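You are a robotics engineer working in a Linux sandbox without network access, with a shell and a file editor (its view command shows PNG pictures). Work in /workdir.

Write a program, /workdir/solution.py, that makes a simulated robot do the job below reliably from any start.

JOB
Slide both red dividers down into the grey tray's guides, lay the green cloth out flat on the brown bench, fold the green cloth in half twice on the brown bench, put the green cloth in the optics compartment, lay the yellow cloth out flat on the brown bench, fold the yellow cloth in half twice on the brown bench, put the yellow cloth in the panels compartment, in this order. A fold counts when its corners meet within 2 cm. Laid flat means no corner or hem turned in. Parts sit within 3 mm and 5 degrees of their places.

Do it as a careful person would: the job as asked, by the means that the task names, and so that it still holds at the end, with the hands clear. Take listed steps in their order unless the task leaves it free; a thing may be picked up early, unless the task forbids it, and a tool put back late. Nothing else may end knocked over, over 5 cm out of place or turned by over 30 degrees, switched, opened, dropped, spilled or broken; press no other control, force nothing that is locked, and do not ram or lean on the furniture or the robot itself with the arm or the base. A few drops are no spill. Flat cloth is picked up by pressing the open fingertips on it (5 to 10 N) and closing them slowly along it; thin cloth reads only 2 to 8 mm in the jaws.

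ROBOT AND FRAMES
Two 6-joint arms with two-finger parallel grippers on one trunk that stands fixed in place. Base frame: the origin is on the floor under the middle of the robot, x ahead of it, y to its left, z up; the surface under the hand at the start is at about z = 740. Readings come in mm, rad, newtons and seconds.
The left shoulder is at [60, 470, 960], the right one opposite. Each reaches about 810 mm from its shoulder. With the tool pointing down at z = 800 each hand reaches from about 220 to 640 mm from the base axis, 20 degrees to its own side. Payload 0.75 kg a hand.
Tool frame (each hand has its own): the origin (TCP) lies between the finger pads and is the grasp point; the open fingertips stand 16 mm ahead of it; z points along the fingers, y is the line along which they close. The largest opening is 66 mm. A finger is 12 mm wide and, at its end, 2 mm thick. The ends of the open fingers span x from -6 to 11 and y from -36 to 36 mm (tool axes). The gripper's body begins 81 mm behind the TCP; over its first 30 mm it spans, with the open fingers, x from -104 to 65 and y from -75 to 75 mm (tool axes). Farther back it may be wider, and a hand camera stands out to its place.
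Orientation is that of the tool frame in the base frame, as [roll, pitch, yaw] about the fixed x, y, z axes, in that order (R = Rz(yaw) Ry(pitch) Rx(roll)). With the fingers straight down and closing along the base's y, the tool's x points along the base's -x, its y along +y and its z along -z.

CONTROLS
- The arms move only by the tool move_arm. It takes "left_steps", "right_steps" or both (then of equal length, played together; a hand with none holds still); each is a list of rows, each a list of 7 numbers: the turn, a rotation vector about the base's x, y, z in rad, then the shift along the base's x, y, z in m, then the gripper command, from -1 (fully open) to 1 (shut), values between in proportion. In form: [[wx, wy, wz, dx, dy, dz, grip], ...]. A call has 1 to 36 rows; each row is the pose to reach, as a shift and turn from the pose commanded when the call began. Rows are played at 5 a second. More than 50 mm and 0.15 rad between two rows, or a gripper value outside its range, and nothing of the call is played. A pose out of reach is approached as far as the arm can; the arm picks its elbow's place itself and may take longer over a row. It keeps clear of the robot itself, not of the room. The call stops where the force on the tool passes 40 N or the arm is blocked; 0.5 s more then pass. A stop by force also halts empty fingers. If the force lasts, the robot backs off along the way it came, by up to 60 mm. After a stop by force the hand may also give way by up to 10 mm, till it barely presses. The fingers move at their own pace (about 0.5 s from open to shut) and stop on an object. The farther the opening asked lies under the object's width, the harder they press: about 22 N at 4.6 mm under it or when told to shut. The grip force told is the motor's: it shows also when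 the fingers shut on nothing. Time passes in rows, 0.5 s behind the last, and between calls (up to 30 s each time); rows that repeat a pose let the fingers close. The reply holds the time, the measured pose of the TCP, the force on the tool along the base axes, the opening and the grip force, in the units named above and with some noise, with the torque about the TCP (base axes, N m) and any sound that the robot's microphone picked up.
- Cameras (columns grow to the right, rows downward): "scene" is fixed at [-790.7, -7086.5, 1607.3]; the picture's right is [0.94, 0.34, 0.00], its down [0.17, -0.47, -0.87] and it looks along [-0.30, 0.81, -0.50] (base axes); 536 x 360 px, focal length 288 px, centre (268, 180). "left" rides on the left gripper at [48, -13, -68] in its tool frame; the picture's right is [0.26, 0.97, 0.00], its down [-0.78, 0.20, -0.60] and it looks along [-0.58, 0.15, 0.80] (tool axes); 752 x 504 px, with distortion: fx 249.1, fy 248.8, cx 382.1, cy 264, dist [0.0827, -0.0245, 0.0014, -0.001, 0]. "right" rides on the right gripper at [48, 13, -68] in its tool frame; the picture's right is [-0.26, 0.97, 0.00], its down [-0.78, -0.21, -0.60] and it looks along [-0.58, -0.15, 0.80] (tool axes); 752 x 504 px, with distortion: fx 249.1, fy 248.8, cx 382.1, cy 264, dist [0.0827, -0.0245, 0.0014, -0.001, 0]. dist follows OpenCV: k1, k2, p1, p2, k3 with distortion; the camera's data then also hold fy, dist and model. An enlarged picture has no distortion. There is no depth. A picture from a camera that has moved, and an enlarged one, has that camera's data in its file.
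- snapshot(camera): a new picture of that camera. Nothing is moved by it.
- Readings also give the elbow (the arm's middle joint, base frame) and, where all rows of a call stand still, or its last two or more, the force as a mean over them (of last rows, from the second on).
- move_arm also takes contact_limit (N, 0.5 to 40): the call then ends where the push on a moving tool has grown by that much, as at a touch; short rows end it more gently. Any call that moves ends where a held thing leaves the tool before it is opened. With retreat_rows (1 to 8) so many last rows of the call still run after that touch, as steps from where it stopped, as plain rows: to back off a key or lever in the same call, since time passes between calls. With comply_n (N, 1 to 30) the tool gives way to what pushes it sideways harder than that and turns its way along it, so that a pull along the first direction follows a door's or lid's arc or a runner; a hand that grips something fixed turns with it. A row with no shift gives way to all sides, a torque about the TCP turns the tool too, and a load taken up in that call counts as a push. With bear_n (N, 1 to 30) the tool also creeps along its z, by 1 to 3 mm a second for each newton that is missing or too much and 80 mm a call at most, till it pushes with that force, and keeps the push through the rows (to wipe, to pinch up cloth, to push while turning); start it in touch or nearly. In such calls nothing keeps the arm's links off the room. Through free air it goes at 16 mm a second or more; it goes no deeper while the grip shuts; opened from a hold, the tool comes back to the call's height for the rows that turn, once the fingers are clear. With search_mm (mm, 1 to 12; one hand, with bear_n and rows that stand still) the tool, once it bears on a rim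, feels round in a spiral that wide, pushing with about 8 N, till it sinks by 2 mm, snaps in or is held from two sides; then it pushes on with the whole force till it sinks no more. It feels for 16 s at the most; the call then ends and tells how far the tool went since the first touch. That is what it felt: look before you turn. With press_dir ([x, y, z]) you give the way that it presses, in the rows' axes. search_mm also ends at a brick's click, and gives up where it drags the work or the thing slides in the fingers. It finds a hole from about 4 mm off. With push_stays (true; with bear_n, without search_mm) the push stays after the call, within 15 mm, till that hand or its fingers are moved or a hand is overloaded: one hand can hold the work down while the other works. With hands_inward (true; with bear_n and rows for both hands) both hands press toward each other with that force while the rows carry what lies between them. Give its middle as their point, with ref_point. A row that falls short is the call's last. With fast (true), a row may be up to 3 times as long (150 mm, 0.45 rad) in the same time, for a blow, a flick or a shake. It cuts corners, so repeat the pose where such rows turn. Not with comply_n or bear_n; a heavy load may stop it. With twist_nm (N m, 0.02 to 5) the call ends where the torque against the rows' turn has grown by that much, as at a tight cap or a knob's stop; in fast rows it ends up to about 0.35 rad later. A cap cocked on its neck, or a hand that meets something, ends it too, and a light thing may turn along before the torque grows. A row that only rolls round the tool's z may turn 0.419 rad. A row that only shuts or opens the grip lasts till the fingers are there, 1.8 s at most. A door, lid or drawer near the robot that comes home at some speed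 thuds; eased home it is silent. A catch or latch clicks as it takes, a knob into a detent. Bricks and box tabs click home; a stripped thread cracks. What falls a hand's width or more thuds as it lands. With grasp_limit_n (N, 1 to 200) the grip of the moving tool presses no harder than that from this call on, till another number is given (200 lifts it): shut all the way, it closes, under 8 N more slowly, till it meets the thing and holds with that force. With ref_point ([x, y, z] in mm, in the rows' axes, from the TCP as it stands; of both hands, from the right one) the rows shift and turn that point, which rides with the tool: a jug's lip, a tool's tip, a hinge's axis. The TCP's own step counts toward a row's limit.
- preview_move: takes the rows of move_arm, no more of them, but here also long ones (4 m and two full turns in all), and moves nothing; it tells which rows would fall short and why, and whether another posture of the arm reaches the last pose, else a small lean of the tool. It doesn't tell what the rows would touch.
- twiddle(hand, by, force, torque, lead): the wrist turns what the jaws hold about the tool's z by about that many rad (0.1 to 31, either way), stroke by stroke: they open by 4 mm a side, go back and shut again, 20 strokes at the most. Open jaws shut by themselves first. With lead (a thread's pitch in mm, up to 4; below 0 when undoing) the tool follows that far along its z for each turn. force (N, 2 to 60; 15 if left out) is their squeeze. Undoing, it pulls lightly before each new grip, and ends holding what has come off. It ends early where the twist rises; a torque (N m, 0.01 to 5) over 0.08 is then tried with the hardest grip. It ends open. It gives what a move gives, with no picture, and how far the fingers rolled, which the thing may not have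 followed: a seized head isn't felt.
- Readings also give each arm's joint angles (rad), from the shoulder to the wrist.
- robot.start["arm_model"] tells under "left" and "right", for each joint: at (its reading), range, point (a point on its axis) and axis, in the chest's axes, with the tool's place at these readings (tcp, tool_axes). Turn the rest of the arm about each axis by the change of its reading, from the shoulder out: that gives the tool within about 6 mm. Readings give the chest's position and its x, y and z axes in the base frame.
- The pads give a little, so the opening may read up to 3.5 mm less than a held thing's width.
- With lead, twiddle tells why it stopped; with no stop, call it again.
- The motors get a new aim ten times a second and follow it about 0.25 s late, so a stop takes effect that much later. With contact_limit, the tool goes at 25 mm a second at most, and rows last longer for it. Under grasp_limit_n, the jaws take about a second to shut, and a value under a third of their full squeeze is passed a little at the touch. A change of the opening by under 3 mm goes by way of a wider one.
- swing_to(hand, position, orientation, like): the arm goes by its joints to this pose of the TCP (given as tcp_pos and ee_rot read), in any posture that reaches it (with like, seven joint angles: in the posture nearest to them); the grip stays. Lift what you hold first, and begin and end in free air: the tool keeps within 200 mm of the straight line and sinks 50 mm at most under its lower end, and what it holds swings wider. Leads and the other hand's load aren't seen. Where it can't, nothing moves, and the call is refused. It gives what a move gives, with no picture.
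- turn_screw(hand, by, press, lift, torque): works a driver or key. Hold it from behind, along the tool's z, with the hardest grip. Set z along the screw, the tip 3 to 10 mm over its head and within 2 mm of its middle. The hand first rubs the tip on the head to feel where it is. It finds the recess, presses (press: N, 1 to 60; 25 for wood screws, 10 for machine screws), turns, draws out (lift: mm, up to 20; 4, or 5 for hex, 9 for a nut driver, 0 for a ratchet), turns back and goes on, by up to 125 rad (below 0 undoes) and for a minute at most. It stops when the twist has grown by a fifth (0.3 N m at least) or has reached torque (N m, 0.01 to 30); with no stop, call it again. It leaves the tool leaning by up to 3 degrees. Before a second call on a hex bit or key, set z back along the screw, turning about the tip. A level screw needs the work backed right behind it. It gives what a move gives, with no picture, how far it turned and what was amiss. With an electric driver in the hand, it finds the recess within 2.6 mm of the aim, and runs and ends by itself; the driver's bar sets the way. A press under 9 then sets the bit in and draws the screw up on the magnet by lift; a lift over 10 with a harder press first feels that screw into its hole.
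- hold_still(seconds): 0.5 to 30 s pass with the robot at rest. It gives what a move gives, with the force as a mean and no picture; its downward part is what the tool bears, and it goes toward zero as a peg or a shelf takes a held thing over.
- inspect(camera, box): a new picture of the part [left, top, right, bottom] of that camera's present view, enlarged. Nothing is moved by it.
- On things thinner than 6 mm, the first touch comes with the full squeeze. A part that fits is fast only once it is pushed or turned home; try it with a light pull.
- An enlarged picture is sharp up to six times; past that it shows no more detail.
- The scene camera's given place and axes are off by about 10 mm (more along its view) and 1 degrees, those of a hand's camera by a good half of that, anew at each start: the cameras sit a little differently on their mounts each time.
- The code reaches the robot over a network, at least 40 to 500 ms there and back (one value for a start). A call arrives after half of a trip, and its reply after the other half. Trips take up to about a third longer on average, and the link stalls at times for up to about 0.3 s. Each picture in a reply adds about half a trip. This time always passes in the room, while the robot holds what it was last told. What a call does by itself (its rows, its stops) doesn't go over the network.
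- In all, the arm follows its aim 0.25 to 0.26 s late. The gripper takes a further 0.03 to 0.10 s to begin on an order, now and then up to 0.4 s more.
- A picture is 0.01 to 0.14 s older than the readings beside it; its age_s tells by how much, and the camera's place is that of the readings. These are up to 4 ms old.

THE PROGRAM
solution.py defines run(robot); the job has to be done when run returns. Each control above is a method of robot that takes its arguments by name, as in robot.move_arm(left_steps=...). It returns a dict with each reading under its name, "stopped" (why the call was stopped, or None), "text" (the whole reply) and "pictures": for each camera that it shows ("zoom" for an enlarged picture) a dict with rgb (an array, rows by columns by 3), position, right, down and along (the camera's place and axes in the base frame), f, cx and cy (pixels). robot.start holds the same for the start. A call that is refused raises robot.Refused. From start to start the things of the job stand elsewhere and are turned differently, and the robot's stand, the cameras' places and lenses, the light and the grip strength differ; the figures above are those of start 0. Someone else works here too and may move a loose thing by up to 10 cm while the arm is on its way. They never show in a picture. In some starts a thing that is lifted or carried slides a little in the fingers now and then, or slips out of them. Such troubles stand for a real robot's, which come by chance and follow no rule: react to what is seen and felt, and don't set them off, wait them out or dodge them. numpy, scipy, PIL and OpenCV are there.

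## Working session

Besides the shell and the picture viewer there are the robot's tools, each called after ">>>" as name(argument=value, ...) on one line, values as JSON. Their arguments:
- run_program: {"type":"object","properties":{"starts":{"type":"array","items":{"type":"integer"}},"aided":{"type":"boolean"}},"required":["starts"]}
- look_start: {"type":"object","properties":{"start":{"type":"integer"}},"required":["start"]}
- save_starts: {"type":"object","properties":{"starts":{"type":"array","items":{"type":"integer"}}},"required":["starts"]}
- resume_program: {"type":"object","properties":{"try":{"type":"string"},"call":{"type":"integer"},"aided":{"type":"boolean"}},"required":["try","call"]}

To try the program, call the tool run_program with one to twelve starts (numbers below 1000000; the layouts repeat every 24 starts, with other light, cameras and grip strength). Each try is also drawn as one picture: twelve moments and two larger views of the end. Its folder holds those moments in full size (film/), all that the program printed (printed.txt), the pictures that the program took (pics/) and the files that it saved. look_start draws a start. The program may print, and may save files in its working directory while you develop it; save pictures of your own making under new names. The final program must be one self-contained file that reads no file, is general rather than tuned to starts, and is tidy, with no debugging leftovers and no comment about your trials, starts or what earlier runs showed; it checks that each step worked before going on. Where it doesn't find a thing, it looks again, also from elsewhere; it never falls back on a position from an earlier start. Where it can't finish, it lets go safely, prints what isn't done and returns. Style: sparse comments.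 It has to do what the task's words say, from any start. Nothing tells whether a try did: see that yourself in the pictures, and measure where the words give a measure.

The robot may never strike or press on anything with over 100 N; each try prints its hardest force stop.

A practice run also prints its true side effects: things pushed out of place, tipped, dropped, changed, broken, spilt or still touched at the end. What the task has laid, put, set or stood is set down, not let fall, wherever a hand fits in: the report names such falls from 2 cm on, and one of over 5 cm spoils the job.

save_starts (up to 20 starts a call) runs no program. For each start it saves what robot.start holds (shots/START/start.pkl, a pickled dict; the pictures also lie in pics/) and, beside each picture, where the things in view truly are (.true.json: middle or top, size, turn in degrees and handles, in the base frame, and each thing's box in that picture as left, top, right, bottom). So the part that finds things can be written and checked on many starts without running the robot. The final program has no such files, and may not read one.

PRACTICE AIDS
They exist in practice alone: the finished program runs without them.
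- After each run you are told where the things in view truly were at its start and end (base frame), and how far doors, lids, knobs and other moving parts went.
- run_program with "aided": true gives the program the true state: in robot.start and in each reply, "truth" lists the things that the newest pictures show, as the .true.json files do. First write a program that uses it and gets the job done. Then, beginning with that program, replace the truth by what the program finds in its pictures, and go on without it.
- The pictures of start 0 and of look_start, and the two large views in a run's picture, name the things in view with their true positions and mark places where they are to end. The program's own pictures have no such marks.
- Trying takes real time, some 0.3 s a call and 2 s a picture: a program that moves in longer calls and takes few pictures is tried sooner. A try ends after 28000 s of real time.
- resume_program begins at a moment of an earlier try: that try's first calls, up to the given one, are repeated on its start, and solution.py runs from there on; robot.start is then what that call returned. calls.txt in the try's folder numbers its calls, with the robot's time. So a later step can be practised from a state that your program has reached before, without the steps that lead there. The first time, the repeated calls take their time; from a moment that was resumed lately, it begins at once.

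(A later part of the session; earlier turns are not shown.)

```bash
cd /workdir; ls; wc -l src/*.py; cat src/p7_sheet.py
```

```text
dev
pics
runs
shots
solution.py
src
start0
   145 src/p0_base.py
   308 src/p1_arm.py
   237 src/p2_view.py
   140 src/p3_survey.py
   146 src/p4_cell.py
   139 src/p5_dividers.py
   290 src/p6_insert.py
   142 src/p7_sheet.py
   277 src/p8_hands.py
   252 src/p9_cloth.py
   142 src/pa_fold.py
    59 src/pb_run.py
  2277 total
CLOTH_SIDE = 262.0


class Tip:
    """A point that stands out of a silhouette."""

    def __init__(self, index, xy, outward, angle):
        self.index, self.xy, self.outward, self.angle, self.held = index, xy, outward, angle, False
        # Where a fold crosses a hem the outline is blunt; a corner is square or sharper.
        self.trust = 0.5 * np.clip((2.2 - angle) / 0.55, 0.1, 1)


class Sheet:
    """A cloth's silhouette on the bench, with its outline anticlockwise at every mm."""

    def __init__(self, views, colour, tray, centre, reach=380.0, cell=1.5, height=2.0):
        self.views, self.colour, self.plan = views, colour, Plan(centre, reach, cell)
        cloth, bare = np.zeros((2,) + self.plan.xy.shape[:2], bool)
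        on_tray = tray.clearance(self.plan.xy) < 4
        for view in views:
            masks, laid = view.masks(), self.plan.lookup(view, height)
            cloth |= laid(masks[colour])
            bare |= laid(masks["wood"] & ~masks[colour]) | on_tray & laid(~masks[colour] & ~view.fingers(3))
        parts = blobs(opened(cloth & ~bare, 1), 300 / cell ** 2)
        if not parts:
            raise Failure(f"the {colour} cloth isn't in sight")
        self.mask = parts[0]
        self.outline = evenly_spaced(self.plan.world(max(contours(self.mask, cv2.RETR_EXTERNAL), key=len)[::-1]))
        self.sure = sample(grown(bare, 5 / cell), self.plan.cells(self.outline))
        self.points = self.plan.xy[self.mask]
        self.centre, self.cover = self.points.mean(0), len(self.points) * (cell / CLOTH_SIDE) ** 2

    def tips(self, *first):
        """The outline's convex points: those of the indices given, then the sharpest first."""
        loop, tips = self.outline, []
        chords = [(np.roll(loop, span, 0) - loop, np.roll(loop, -span, 0) - loop) for span in (14, 28)]
        angles = np.mean([(heading(back) - heading(on)) % (2 * np.pi) for back, on in chords], 0)
        for i in [*first, *np.argsort(angles)]:
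            if angles[i] > 2.5 and len(tips) > 2:
                break
            if all(abs(wrap(i - tip.index, len(loop))) > 35 for tip in tips):
                tips.append(Tip(i, loop[i], -unit(unit(chords[1][0][i]) + unit(chords[1][1][i])), angles[i]))
        return tips

    def waviness(self, a, b):
        """How far the outline strays from the straight line, from one tip on to another."""
        part = np.roll(self.outline, -a.index, 0)[:(b.index - a.index) % len(self.outline)]
        return np.abs((part - a.xy) @ across(unit(b.xy - a.xy))).max()

    def measures(self):
        """The corners of its quadrangle, the sides' lengths, and how far the outline keeps off each corner."""
        corners = quadrangle(self.outline)
        return corners, norm(np.roll(corners, -1, 0) - corners), norm(self.outline[:, None] - corners).min(0)

    def recess(self, index):
        """A near corner of the folded cloth, the way out there, and the step to it from the top layer's corner.

        The top layer is the smooth face that the shadows of its edges part from the layers below.
        """
        corners, view = quadrangle(self.outline), self.views[index - 1]
        outward = unit(unit(corners[index] - corners[[index - 1, index + 1]]).sum(0))
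        plan = Plan(corners[index] - 65 * outward, 65, 0.6)
        pixels = view.project(raised(plan.xy, 3)).astype(np.float32)
        shade = cv2.remap(np.log(view.rgb.sum(2, dtype=np.float32) + 20), pixels[..., 0], pixels[..., 1], cv2.INTER_CUBIC)
        slope = np.hypot(*np.gradient(cv2.GaussianBlur(shade, (0, 0), 1.0), plan.cell))
        cloth = plan.lookup(view, 3)(view.masks()[self.colour])
        smooth = shrunk(cloth & ~grown(opened(slope > max(THR, 5 * np.median(slope[cloth])), 0), 0), RAD / plan.cell)
        if not smooth.any():
            raise Failure(f"the {self.colour} cloth is rumpled")
        outer, top = (xy[np.argmax(xy @ outward)] for xy in (plan.xy[shrunk(cloth, 4 / plan.cell)], plan.xy[blobs(smooth)[0]]))
        return outer + 4 * 1.41 * outward, outward, outer - top - (1.5 + RAD - 4) * 1.41 * outward

    def edge(self, index):
        """A point of the outline, and the way out of the cloth there."""
        before, point, after = self.outline[(index + np.array([-10, 0, 10])) % len(self.outline)]
        return point, across(unit(before - after))

    def rim_seen(self, view):
        """Where a view shows the cloth's edge against the bench."""
        masks = view.masks()
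        pixels = np.vstack([np.zeros((0, 2))] + contours(masks[self.colour]))
        keep = sample(grown(masks["wood"] & ~masks[self.colour], 4) & ~view.fingers(5), pixels) & view.shows(pixels, 3)
        return view.on_plane(pixels[keep], 2.0)[:, :2]

    def motion_seen(self, views, xy, radius, spread, shift=(0.0, 0.0)):
        """How the outline round this point has moved, as a function of points, and how well it fits then."""
        points = np.vstack([self.rim_seen(view) for view in views])
        points = points[norm(points - xy - shift) < radius]
        points = points[np.unique(np.rint(points / 1.5), axis=0, return_index=True)[1]]
        normals = across(unit(np.roll(self.outline, 3, 0) - np.roll(self.outline, -3, 0)))
        x = start = np.r_[shift, 0]

        def undone(y):
            return xy + (points - xy - y[:2]) @ rot_z(y[2])[:2, :2]

        for scale in (16, 8, 4, 2, 1.5) if len(points) > 15 else ():
            nearest = norm(undone(x)[:, None] - self.outline).argmin(1)
            x = robust_fit(lambda y: ((undone(y) - self.outline[nearest]) * normals[nearest]).sum(1), x, spread,
                           scale, start, 20 / len(points) * max(1, scale / 3) ** 2, steps=2)
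        misfit = np.median(norm(undone(x) - self.outline[nearest])) if len(points) > 15 else np.inf
        trace("motion", x[:2], np.degrees(x[2]), misfit, len(points))  #dbg
        return lambda point: xy + x[:2] + rot_z(x[2])[:2, :2] @ (point - xy), misfit


def evenly_spaced(loop):
    loop = gaussian_filter1d(loop, 1.0, axis=0, mode="wrap")
    loop = np.vstack([loop, loop[:1]])
    way = np.r_[0, np.cumsum(norm(np.diff(loop, axis=0)))]
    at = np.arange(0, way[-1])
    return np.stack([np.interp(at, way, loop[:, 0]), np.interp(at, way, loop[:, 1])], 1)


def quadrangle(outline):
    """The corners of the four lines that follow an outline best: far left, near left, near right, far right."""
    centre, yaw, half = rectangle(outline)
    if abs(yaw) > np.pi / 4:
        yaw, half = wrap(yaw, np.pi / 2), half[::-1]
    lines = []
    for k in range(4):
        normal = direction(yaw + k * np.pi / 2)
        along, out = (outline - centre) @ across(normal), (outline - centre) @ normal
        keep = (np.abs(along) < 0.85 * half[1 - k % 2]) & (out > 0.6 * half[k % 2])
        x = vec(half[k % 2], 0)
        for scale in (10, 4, 2):
            x = robust_fit(lambda y: out[keep] - y[0] - y[1] * along[keep], x, [50, 0.3], scale, prior=x)
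        lines.append(np.r_[normal - x[1] * across(normal), x[0]])
    return np.array([centre + np.linalg.solve([a[:2], b[:2]], [a[2], b[2]]) for a, b in zip(lines, lines[1:] + lines[:1])])


def overshoot(outline, corners):
    """How far an outline stands out of a quadrangle."""
    return ((corners - outline[:, None]) * across(unit(np.roll(corners, -1, 0) - corners))).sum(2).max()


def hang_length(view, colour, top):
    """How far a cloth hangs below the point that holds it."""
    parts = blobs(view.masks()[colour], 60)
    if not parts:
        raise Failure(f"the {colour} cloth isn't in sight")
    rays, facing = view.rays(np.vstack(contours(parts[0]))) @ view.R.T, unit((top - view.p) * [1, 1, 0])
    points = view.p + rays * ((top - view.p) @ facing / np.maximum(rays @ facing, 1e-3))[:, None]
    return top[2] - points[:, 2].min()
```

```bash
cd /workdir; cat src/pa_fold.py src/pb_run.py
```

```text
MOST_STEPS, MOST_MISSES = 60, 8
# How far the hands take the cloth from its edge, and how far the doubled end then stands out of the hand.
RIDGE_INSET, END_DEPTH, PACK_INSET, END_OVERHANG = 14.0, 26.0, 15.0, 16.0
STRIP_REACH = 550.0
# The doubled end's way down onto the other one: distance left, height, and the fingers' backward lean.
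END_WAY = [(125, 108, 0.35), (80, 104, 0.5), (45, 84, 0.7), (18, 55, 0.7), (4, 30, 0.7), (0, 15, 0.7)]


def is_folded(sheet, folds, slack=0.0):
    """Whether the silhouette is that of the cloth with its edges meeting, folded once or twice."""
    if abs(sheet.cover * 2 ** folds - 1) > 0.16:
        return False
    corners, sides, gaps = sheet.measures()
    excess = sides - CLOTH_SIDE / np.tile([2, folds], 2)
    trace("folded?", folds, excess.round(), gaps.round(), overshoot(sheet.outline, corners))  #dbg
    return max(np.abs(excess).max() - 17, gaps.max() - 12 - 2.5 * folds, overshoot(sheet.outline, corners) - 12) < slack


class ClothWork(Spreader):
    """Spreads, folds and stows one cloth."""

    def run(self, compartment):
        """Goes on by what each look shows; a fold that fails is begun again from the flat cloth."""
        folds = 0
        for _ in range(MOST_STEPS):
            try:
                sheet = self.look((230, 190, 130)[folds])
                hopeful = self.missed < 2
                if hopeful and folds == 2 and is_folded(sheet, 2):
                    trace("RES F2", spread_of(self.colour))  #dbg
                    trace_close(self, sheet)  #dbg
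                    if self.cell.scene.tray.clearance(sheet.centre) > -40:
                        self.stow(sheet, compartment)
                    if self.lies_stowed(compartment):
                        return
                    folds = 0
                elif hopeful and folds and is_folded(sheet, 1):
                    trace("RES F1", pairs_of(self.colour))  #dbg
                    folds = 2
                    self.second_fold(sheet)
                elif hopeful and self.lies_flat(sheet):
                    trace("RES flat", flat_of(self.colour))  #dbg
                    folds, self.marks, self.best, self.touches = 1, [], 0.0, []
                    self.first_fold(sheet)
                else:
                    if folds: trace("RES undone", folds, spread_of(self.colour), pairs_of(self.colour))  #dbg
                    folds = 0
                    self.spread(sheet)
                self.missed = 0
            except Failure as failure:
                trace_failure(failure)  #dbg
                self.missed += 1
                self.put_down()
                if self.missed >= MOST_MISSES:
                    raise
        raise Failure(f"the {self.colour} cloth doesn't stay folded")

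    def first_fold(self, sheet):
        """Lifts the cloth by the middles of its side hems, so that it hangs doubled, and draws it over the bench's edge."""
        cell, hands, (left, right) = self.cell, self.hands, self.cell.arms
        far_left, near_left, near_right, far_right = quadrangle(sheet.outline)
        along = unit(far_left + near_left - far_right - near_right)
        skew = (far_left + far_right - near_left - near_right) @ along / 8
        ends = {left: (far_left + near_left) / 2 + skew * across(along), right: (far_right + near_right) / 2 - skew * across(along)}
        trace("skew", skew)  #dbg
        hands.take({arm: Grip(end - arm.side * RIDGE_INSET * along, across(along), 35, 3.5, facing=-arm.side * along)
                    for arm, end in ends.items()}, sheet, push=10, widenings=[0])
        trace_cloth(self, "took")  #dbg
        yaws = {arm: -arm.side * np.pi / 2 for arm in cell.arms}
        middle, span, turn = (left.tip + right.tip) / 2, norm(left.tip - right.tip), wrap(heading(along) - np.pi / 2)
        hands.move_pair([hands.pair_poses(raised(middle, 60), span, {arm: yaws[arm] + turn for arm in yaws}, turn),
                         hands.pair_poses(raised(middle, 135), span, yaws)], step=16, rest=2)
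        trace_cloth(self, "hanging")  #dbg
        hands.check_hold(cell.arms)
        x = max(self.edge + 22, 275) + CLOTH_SIDE / 4
        y = left.shoulder[1] - np.sqrt(STRIP_REACH ** 2 - (x - 27 - left.shoulder[0]) ** 2) + CLOTH_SIDE / 2 - 9
        way = [(self.edge - 20, 135, -0.4), (self.edge - 15, 75, -0.5), (self.edge + 40, 45, -0.5), (self.edge + 85, 25, -0.35),
               (x + 30, 15, -0.4), (x + 50, 10, -0.4)]
        hands.move_pair(hands.pair_way(way, y, yaws), step=16, rest=1)
        trace_cloth(self, "laid")  #dbg
        self.where = vec(x, (left.tip[1] + right.tip[1]) / 2)
        hands.release(cell.arms, vec(1, 0), 22, rise=0)

    def second_fold(self, sheet):
        """Lifts the doubled cloth's right end, drawing the rest after it, and lays it on the left end."""
        cell, hands, (arm, watcher) = self.cell, self.hands, self.cell.arms
        far_left, near_left, near_right, far_right = quadrangle(sheet.outline)
        end, other_end = (near + 52 * unit(far - near) for near, far in ((near_right, far_right), (near_left, far_left)))
        outward = unit(end - other_end)
        end = sheet.outline[norm(sheet.outline - end).argmin()]
        hands.take({arm: scoop(end, outward, END_DEPTH, steps=(4.5, 1.8))}, sheet)
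        trace_cloth(self, "took")  #dbg
        start, (yaw, lean), shift = arm.tip[:2], yaw_and_lean(arm.pose[1]), 155 * outward
        cell.move({arm: [hands.held_pose(arm, raised(start + far * outward, height), yaw, lean, 0.3)
                         for far, height in ((10, 50), (115, 70), (115, 115))],
                   watcher: [cell.viewpoint(watcher, raised(other_end + shift), height=330, back=330)]}, step=12, rest=1)
        trace_cloth(self, "drawn")  #dbg
        hands.check_hold([arm])
        view = cell.snap(watcher, ring(other_end + shift, 120))
        trace_image('hang', view.rgb[..., ::-1])  #dbg
        moved, misfit = sheet.motion_seen([view], other_end, 90, [10, 20, 0.1], shift)
        if misfit > 4:
            raise Failure("the lower half has moved")
        self.where = moved((far_left + near_left) / 2 + outward * CLOTH_SIDE / 4)
        goal, way = moved(other_end + END_OVERHANG * outward), moved(other_end) - moved(other_end + outward)
        yaw += wrap(heading(way) - heading(-outward))
        path = [hands.held_pose(arm, raised(goal - far * way, height), yaw, -lean * way, 0.3) for far, height, lean in END_WAY]
        cell.move({arm: path}, step=14, rest=1)
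        cell.settle({arm: path[-1]}, within=2, tries=1)
        trace_cloth(self, "turned")  #dbg
        trace_image('hang', cell.snap(watcher, ring(other_end + shift, 120)).rgb[..., ::-1])  #dbg
        hands.release([arm], way, 25, 3)

    def stow(self, sheet, compartment):
        """Takes the folded cloth by its closed corner and draws it low over the tray's rim into the compartment."""
        cell, hands, arm = self.cell, self.hands, self.cell.right
        cell.look_into_tray()
        goal, axes = compartments(cell.scene.tray)[compartment], cell.scene.tray.R[:2, :2]
        _, open_corner, _, corner = quadrangle(sheet.outline)
        outward, diagonal = unit(corner - open_corner), heading(axes @ (np.sign(np.diag(axes)) * [1, -1]))
        hands.take({arm: Grip(corner - PACK_INSET * outward, across(outward), 42, 6)}, sheet)
        trace_cloth(self, "took")  #dbg
        # On the way to the far compartment the dividers hold one side of the cloth back, so that it trails askew.
        way, askew = direction(diagonal - 0.05 * compartment), direction(diagonal - 0.22 * compartment)
        yaw = yaw_and_lean(arm.pose[1])[0] + wrap(heading(way) - heading(outward))
        end = goal + askew * (CLOTH_SIDE / 4 * np.sqrt(2) - PACK_INSET)
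        path = [(arm.tip[:2] + 30 * outward, 30, 0)] + [(end - far * way, height, lean) for far, height, lean in (
            (250, 55, 0), (170, 60, 0), (75, 55, 0), (35, 32, 0.15), (0, 15, 0.25))]
        cell.move({arm: [hands.held_pose(arm, raised(xy, height), yaw, lean * way) for xy, height, lean in path]}, step=10, rest=1)
        trace_cloth(self, "laid")  #dbg
        self.where = goal
        hands.release([arm], way, 6, rise=0, opening=20)

    def lies_stowed(self, compartment):
        cell = self.cell
        goal = compartments(cell.scene.tray)[compartment]
        cell.park(cell.left)
        sheet = Sheet([cell.look_at_compartment(goal)], self.colour, cell.scene.tray, goal, reach=200, cell=1, height=7)
        trace_sheet(self, sheet)  #dbg
        trace("RES stow", spread_of(self.colour), I(sheet.centre - goal))  #dbg
        inside = np.abs((sheet.outline - goal) @ cell.scene.tray.R[:2, :2]) < COMPARTMENT_HALF + 14
        return is_folded(sheet, 2, slack=9) and inside.all()
CLOTHS = (("green", "OPTICS"), ("yellow", "PANELS"))


def lettering(ink):
    """A line of print, cut out and brought to a standard size and contrast."""
    left, top, width, height = cv2.boundingRect((ink > 0.5 * ink.max()).astype(np.uint8))
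    line = cv2.resize(ink[top:top + height, left:left + width].astype(np.float32), (96, 20), interpolation=cv2.INTER_AREA)
    line = cv2.GaussianBlur(line, (0, 0), 1.2)
    return (line - line.mean()) / (line.std() + 1e-6)


def label_likeness(view, tray, middle, words):
    """How much the label on a compartment's floor looks like each of the words."""
    offsets = Plan((0, 0), COMPARTMENT_HALF[::-1] - 12, 0.5).xy[..., ::-1] @ tray.R[:2, :2].T
    pixels = view.project(raised(middle + offsets, TRAY_FLOOR - BENCH_Z)).astype(np.float32)
    floor = cv2.remap(view.rgb.mean(2).astype(np.float32), pixels[..., 0], pixels[..., 1], cv2.INTER_LINEAR)
    paper = cv2.morphologyEx(floor, cv2.MORPH_CLOSE, disc(8))
    labels = blobs(shrunk(paper > (np.median(paper) + np.percentile(paper, 98)) / 2, 3), 3000)
    if not labels:
        return np.zeros(len(words))
    seen = lettering((paper - floor) * labels[0])
    printed = [lettering(cv2.putText(np.zeros((100, 400), np.uint8), word, (10, 70), cv2.FONT_HERSHEY_SIMPLEX, 2, 255, 8))
               for word in words]
    return vec(*(max((seen * line).mean(), (seen[::-1, ::-1] * line).mean()) for line in printed))


def read_labels(cell, words):
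    """The index of each word's compartment."""
    for _ in range(3):
        near, far = (label_likeness(cell.look_at_compartment(middle), cell.scene.tray, middle, words)
                     for middle in compartments(cell.scene.tray))
        lead = near[0] + far[1] - near[1] - far[0]
        trace("labels", near, far)  #dbg
        if abs(lead) > 0.15:
            return (0, 1) if lead > 0 else (1, 0)
        cell.look_into_tray()
    raise Failure("the compartments' labels can't be read")


def run(robot):
    cell = Cell(robot)
    left_to_do = ["both dividers into their guides"] + [f"the {colour} cloth into {word}" for colour, word in CLOTHS]
    try:
        views = cell.survey()
        trace_start(robot, cell)  #dbg
        DividerWork(cell, views).run()
        left_to_do.pop(0)
        places = read_labels(cell, [word for _, word in CLOTHS])
        cell.let_go()
        first, second = (ClothWork(cell, colour, views) for colour, _ in CLOTHS)
        second.make_room(first.where)
        for work, place in zip((first, second), places):
            work.run(place)
            left_to_do.pop(0)
    except (Failure, robot.Refused) as failure:
        trace_failure(failure)  #dbg
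        print(f"Not done: {', '.join(left_to_do)} ({failure}).")
    with suppress(Failure, robot.Refused):
        cell.let_go()
```

```bash
cd /workdir; cat src/p8_hands.py
```

```text
PINCH_PUSH, SMOOTH_PUSH = 7.0, 5.0
SCOOP_GAP = 8.0
MOST_TILT = 0.3
LIFTED_X = 385.0
CORNER_INSET = 13
HEM_DEPTH = 24.0


class Grip:
    """A way to take cloth: the open fingers stand either side of xy, along the line jaw.

    In a scoop the finger that jaw points to stands a step lower, on the bare bench, and pushes the
    edge, with all its layers, against the other one. Fingers that both stand on cloth take its top layer.
    """

    def __init__(self, xy, jaw, opening, strictness=1.0, steps=(0.0, 0.0), facing=(0.0, 0.0), trust=0.0):
        self.xy, self.jaw, self.opening, self.strictness, self.steps = xy, jaw, opening, strictness, steps
        self.facing, self.trust, self.scoops = facing, trust, any(steps)


def scoop(edge, outward, depth, facing=(0.0, 0.0), steps=(1.0, 0.0)):
    return Grip(edge - outward * (depth - SCOOP_GAP) / 2, outward, depth + SCOOP_GAP, 3.5, steps, facing, 1.0)


def tilt_turn(outward, step, opening):
    """The turn that sets the outer finger this step lower."""
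    return rot(min(step / max(opening, 1), MOST_TILT) * np.cross(UP, outward))


def hem_grips(sheet, first, last):
    """Scoops at both ends of the hem between these indices of the outline, the hands facing each other."""
    along, grips = unit(sheet.outline[last] - sheet.outline[first]), []
    for index, way in ((first, 1), (last, -1)):
        edge, outward = sheet.edge(index + way * CORNER_INSET)[0], sheet.edge(index + way * 24)[1]
        grips.append(scoop(edge, unit(outward - across(along)), HEM_DEPTH, way * along))
    return grips


def tip_grip(tip):
    return Grip(tip.xy - 15 * tip.outward, across(tip.outward), 38, trust=tip.trust)


def top_grip(tip):
    return Grip(tip.xy - 38 * tip.outward, across(tip.outward), 44, 0.5, trust=tip.trust)


class Hands:
    """The ways of taking, carrying and laying down cloth."""

    def __init__(self, cell):
        self.cell = cell

    def grip_poses(self, arm, grip):
        """Costs and poses with the jaws level, as near to the grip's line as the reach allows."""
        tip, facing, options = raised(grip.xy), heading(across(grip.jaw)), []
        for yaw in facing + np.arange(24) * np.pi / 12:
            for lean in (0, 0.15, -0.15, 0.3, -0.3, 0.45, -0.45, 0.6, -0.6):
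                cost = grip.strictness * abs(wrap(yaw - facing, np.pi)) + 1.5 * abs(abs(lean) - 0.3 * (not grip.scoops)) \
                    + 0.15 * abs(wrap(yaw - arm.bearing(tip)))
                R = tool_rotation(yaw, lean * direction(yaw))
                if cost < 3.6 and direction(yaw) @ grip.facing >= 0 and min(arm.ease(tip, R), arm.ease(tip + 30 * UP, R)) > 0.25 \
                        and self.can_stand(tip, R, grip.opening):
                    options.append((cost, tip, R))
        return sorted(options, key=lambda option: option[0])

    def can_stand(self, tip, R, opening):
        """Whether both fingers are on the bench or in the tray, with nothing of the hand on the tray's rim."""
        scene = self.cell.scene
        fingers = tip + np.array([[x, side * (opening / 2 + y), z] for side in (1, -1)
                                  for x, y, z in ((5, 2, 0), (-5, 2, 0), (-20, 17, -38), (13, 17, -38))]) @ R.T
        gaps = scene.tray.clearance(fingers)
        return (gaps.min() > 4 or gaps.max() < -8) and scene.bench.clearance(fingers[[0, 1, 4, 5]]).max() < 2 \
            and self.tray_gap(tip, R) > 2

    def tray_gap(self, tip, R):
        """How far the gripper's body keeps off the tray and its dividers."""
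        body = tip + np.array([[x, y, -97] for x in (-104, -20, 65) for y in (-70, -35, 0, 35, 70)]) @ R.T
        return np.maximum(self.cell.scene.tray.clearance(body), body[:, 2] - TRAY_FLOOR - 2 * DIVIDER_HALF[2]).min()

    def plan(self, grips):
        """The cost of the best poses for these grips that keep the arms apart, and the poses; or None."""
        cell = self.cell
        left, right = ([(cost, (tip, R), arm.spheres(tip, R)) for cost, tip, R in
                        (self.grip_poses(arm, grips[arm])[:40] if arm in grips else [(0, *cell.rest_pose(arm))])]
                       for arm in cell.arms)
        for a, b in sorted(((a, b) for a in left for b in right), key=lambda pair: pair[0][0] + pair[1][0]):
            if spheres_gap(a[2], b[2]) > 25:
                return a[0] + b[0], {arm: pose for arm, pose in zip(cell.arms, (a[1], b[1])) if arm in grips}
        return None

    def take(self, grips, sheet=None, floor=0.0, push=PINCH_PUSH, widenings=(0, 5, 12)):
        """Takes the cloth with these grips; a hand that misses tries again, wider.

        Given the sheet, a close look first makes sure that it still lies as it did.
        """
        cell, plan = self.cell, self.plan(grips)
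        if not plan:
            raise Failure("the cloth is out of reach")
        idle = {arm: cell.rest_pose(arm) for arm in cell.arms}
        for wider in widenings:
            poses, openings, outwards = {}, {}, {}
            for arm, (tip, R) in plan[1].items():
                if not wider or not self.holds(arm):
                    outward = outwards[arm] = grips[arm].scoops * np.sign(R[:2, 1] @ grips[arm].jaw) * R[:, 1]
                    openings[arm] = min(grips[arm].opening + wider, MAX_OPENING)
                    poses[arm] = tip + floor * UP - outward * wider / 2, tilt_turn(outward, grips[arm].steps[0], openings[arm]) @ R
            if poses:
                cell.go(idle | {arm: (tip + 30 * UP, R, openings[arm]) for arm, (tip, R) in poses.items()}, height=90, rest=1)
                if sheet:
                    poses = {arm: (tip + self.shift(sheet, arm, tip), R) for arm, (tip, R) in poses.items()}
                self.pinch(poses, outwards, {arm: grips[arm].steps for arm in poses}, push)
            idle = {}
        trace_miss(self, grips)  #dbg
        self.check_hold(grips)

    def shift(self, sheet, arm, tip):
        moved, misfit = sheet.motion_seen([self.cell.snap(arm)], tip[:2], 40, [4, 4, 0.02])
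        shift = moved(tip[:2]) - tip[:2]
        if 4 < misfit < np.inf or norm(shift) > 16:
            raise Failure("the cloth has moved")
        return np.r_[shift, 0]

    def pinch(self, poses, outwards, steps, push):
        """Presses the open fingertips down, closes them, in a scoop toward the inner one, and lifts a little."""
        cell, above = self.cell, {arm: (tip + 12 * UP, R) for arm, (tip, R) in poses.items()}
        cell.move({arm: [pose] for arm, pose in above.items()}, step=14, rest=1)
        cell.settle(above, within=1.3, tries=2)
        cell.move({arm: [(tip + (2 + 5 * norm(R[:2, 2])) * UP, R)] for arm, (tip, R) in poses.items()},
                  step=5, rest=2, push=push)
        slides, tracks = {arm: -outwards[arm] * arm.opening / 2 for arm in poses}, {arm: [] for arm in poses}
        rows = max(int(arm.opening / (2.7 if any(steps[arm]) else 5)) for arm in poses)
        for arm in poses:
            level = tilt_turn(outwards[arm], outwards[arm] @ arm.pose[1][:, 1] * -arm.pose[1][2, 1], 1).T @ arm.read_R
            for share in np.minimum(np.arange(1, rows + 3) / rows, 1):
                R = tilt_turn(outwards[arm], np.interp(share, [0, 1], steps[arm]), max((1 - share) * arm.opening, 12)) @ level
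                tracks[arm].append((arm.read_p + share * slides[arm] + (arm.read_R - R) @ TIP, R, (1 - share) * arm.opening, push))
        cell.play(tracks)
        trace("closed", [((arm.tip - poses[arm][0] - slides[arm]).round(1).tolist(), arm.width) for arm in poses])  #dbg
        cell.move({arm: [(tip + 1.2 * slides[arm] + 20 * UP, R)] for arm, (tip, R) in poses.items()}, step=7, rest=1)
        trace("took", [(arm.name[0], arm.width, int(np.degrees(yaw_and_lean(R)[0])), round(float(norm(yaw_and_lean(R)[1])), 2)) for arm, (tip, R) in poses.items()])  #dbg

    @staticmethod
    def holds(arm):
        return arm.opening == 0 and arm.width > 0.5

    def check_hold(self, arms):
        for arm in arms:
            if not self.holds(arm):
                raise Failure(f"the {arm.name} hand doesn't hold the cloth")

    @staticmethod
    def held_pose(arm, tip, yaw, lean=(0.0, 0.0), wanted=0.6):
        lean = min(lean[0], (tip[0] - STAND_FRONT - 94) / 100), lean[1]
        R = arm.reaching(tip, yaw, max_lean=0.95, lean=lean, wanted=wanted)
        if R is None:
            raise Failure(f"the cloth is out of the {arm.name} hand's reach")
        return tip, R

    def release(self, arms, outward, sweep=20.0, rise=10.0, opening=50.0):
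        """Opens a little toward the held edge, wipes it over, and opens wide on the way up."""
        paths, outward = {}, np.r_[outward, 0]
        for arm in arms:
            tip, R = arm.pose
            paths[arm] = [(*self.held_pose(arm, tip + far * outward + up * UP, *yaw_and_lean(R), wanted=0.3), width) for far, up, width in
                          ((9, 2, 20), (9 + sweep, 3 + rise, 20), (9 + sweep, 40, 20), (9 + sweep, 75, opening))]
        self.cell.move({arm: path[:1] for arm, path in paths.items()}, step=3.5, rest=1)
        self.cell.move({arm: path[1:] for arm, path in paths.items()}, step=9)

    def touch(self, poses):
        """Comes down on these poses and presses lightly."""
        cell = self.cell
        cell.go({arm: cell.rest_pose(arm) for arm in cell.arms}
                | {arm: (tip + 45 * UP, R, 0) for arm, (tip, R) in poses.items()}, height=90)
        cell.move({arm: [(tip + 14 * UP, R)] for arm, (tip, R) in poses.items()}, step=14, rest=1)
        cell.move({arm: [(tip + (3 + 5 * norm(R[:2, 2])) * UP, R)] for arm, (tip, R) in poses.items()}, step=5, rest=2, push=SMOOTH_PUSH)

    def draw_apart(self, grips, gain):
        """Presses both hands' fingertips on the cloth and slides them this much farther apart."""
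        cell, (left, right), plan = self.cell, self.cell.arms, self.plan(grips)
        if not plan:
            return
        poses = plan[1]
        self.touch(poses)
        way, span = unit((left.tip - right.tip) * [1, 1, 0]), norm(left.tip - right.tip) + gain
        for _ in range(3):
            missing = span - norm(left.tip - right.tip)
            trace("apart", gain, missing)  #dbg
            if missing > 2.5:
                shifts = np.linspace(0, missing / 2, int(missing / 5) + 2)[1:]
                cell.play({arm: [(arm.read_p + arm.side * far * way, arm.read_R, 0, SMOOTH_PUSH) for far in [*shifts, shifts[-1]]]
                           for arm in poses})
        cell.move({arm: [(arm.tip + 40 * UP, R)] for arm, (_, R) in poses.items()}, step=12)

    def smooth(self, corners, reach):
        """Holds the cloth down with one finger while the other one strokes a corner (point, way out) flat."""
        cell = self.cell
        plan = corners and self.plan({arm: Grip(xy - (reach - 4) * outward, outward, reach, 2.5, (1.0, 0.0))
                                      for arm, (xy, outward) in corners.items()})
        if not plan:
            return
        ways = {arm: np.sign(R[:2, 1] @ corners[arm][1]) * R[:, 1] for arm, (_, R) in plan[1].items()}
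        poses = {arm: (tip, tilt_turn(ways[arm], -2.5, reach) @ R) for arm, (tip, R) in plan[1].items()}
        self.touch(poses)
        openings = np.minimum(np.arange(5, reach + 12, 5), reach)
        cell.play({arm: [(arm.read_p + (ways[arm] / 2 + 0.03 * UP) * w, arm.read_R, w, SMOOTH_PUSH) for w in openings] for arm in poses})
        cell.move({arm: [(arm.tip + 40 * UP, R)] for arm, (tip, R) in poses.items()}, step=12)

    def pair_poses(self, middle, span, yaws, turn=0.0, lean=(0.0, 0.0)):
        """Both hands this far apart, the left one at left when turn is 0, their fingers leaning inward."""
        way = across(direction(turn))
        for inward in np.interp(span, [140, 230], [0.5, 0.2]) + np.arange(5) * 0.1:
            poses = {arm: self.held_pose(arm, middle + np.r_[way, 0] * arm.side * span / 2, yaws[arm],
                                         np.array(lean) - way * arm.side * inward) for arm in self.cell.arms}
            if hands_gap(*poses.values()) > 22:
                break
        return poses

    def move_pair(self, steps, **options):
        self.cell.move({arm: [poses[arm] for poses in steps] for arm in self.cell.arms}, **options)

    def lift_pair(self, middle):
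        """Carries what both hands hold to hang across the robot's front; gives the hands' yaws there."""
        left, right = arms = self.cell.arms
        start, span = (left.tip + right.tip) / 2, norm(left.tip - right.tip)
        turn = wrap(heading(left.tip - right.tip) - np.pi / 2)
        now = {arm: arm.bearing(arm.tip) + wrap(yaw_and_lean(arm.pose[1])[0] - arm.bearing(arm.tip)) for arm in arms}
        rise = {arm: self.held_pose(arm, raised(arm.tip, 70), *yaw_and_lean(arm.pose[1])) for arm in arms}
        for kept in (1, 0.6, 0.3, 0):
            yaws = {arm: arm.side * np.clip(arm.side * kept * (now[arm] - turn), -2.4, 0.9) for arm in arms}
            with suppress(Failure):
                steps = [self.pair_poses(start + (middle - start) * vec(share, share, high), span,
                                         {arm: now[arm] + share * (yaws[arm] - now[arm]) for arm in arms}, turn * (1 - share))
                         for share, high in ((0.15, 0.6), (0.45, 0.9), (0.75, 1), (1, 1))]
                self.move_pair([rise] + steps, step=26)
                trace("lifted", kept, np.degrees([turn, *yaws.values()]).round(), span, left.width, right.width)  #dbg
                return yaws
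        raise Failure("the hands can't lift the cloth together")

    def pair_way(self, way, y, yaws):
        """Poses along (x, height, forward lean), with the hands turned to the front or moved off the tray if they must be."""
        span = norm(self.cell.left.tip - self.cell.right.tip)
        for aside, share in product((0, 25, 50, 75), (1, 0.6, 0.3, 0)):
            with suppress(Failure):
                steps = [self.pair_poses(raised((x, y + aside), height), span, {arm: share * yaws[arm] for arm in yaws}, lean=(lean, 0))
                         for x, height, lean in way]
                if min(min(hands_gap(*poses.values()), self.tray_gap(*poses[self.cell.right]) + 4) for poses in steps) > 10:
                    trace("pair_way", aside, share)  #dbg
                    return steps
        raise Failure("the hands can't lay the cloth together")

    def fling(self, y, near, yaws):
        """Swings the hanging cloth forward and brings it down toward the robot, trailing."""
        steps = self.pair_way([(LIFTED_X, 300, 0.4), (505, 300, 0.45), (628, 300, 0.5), (628, 300, 0.5), (540, 217, 0.5),
                               (451, 133, 0.5), (near + 70, 50, 0.4), (near + 22, 16, 0.15), (near, 10, 0)], y, yaws)
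        self.move_pair(steps[:1], rest=2)
        self.move_pair(steps[1:-2], step=140, turn=0.4, fast=True)
        self.move_pair(steps[-2:], step=18, rest=1)

    def drape(self, y, edge, far, yaws):
        """Lets the cloth down in front of the bench and draws it up over the edge, so that it trails flat."""
        steps = self.pair_way([(edge - 28, 300, -0.4), (edge - 20, 165, -0.5), (edge + 45, 85, -0.5), (edge + 130, 38, -0.35),
                               (far - 30, 16, -0.1), (far, 11, 0)], y, yaws)
        self.move_pair(steps, step=26, rest=1)

    def stretch(self, most):
        """Draws the hands apart step by step till the cloth holds them back."""
        left, right = arms = self.cell.arms
        way, span = unit(left.tip - right.tip), norm(left.tip - right.tip)
        if span > most - 12:
            return
        for _ in range(14):
            self.cell.move({arm: [(arm.tip + arm.side * 9 * way, arm.pose[1])] for arm in arms}, step=5)
            before, span = span, norm(left.tip - right.tip)
            if span - before < 9 or span > most - 9 or not all(map(self.holds, arms)):
                break
        self.cell.move({arm: [(arm.tip - arm.side * (18 - span + before) / 2 * way, arm.pose[1])] for arm in arms})
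        trace("stretch", span, norm(left.tip - right.tip), left.width, right.width)  #dbg
```

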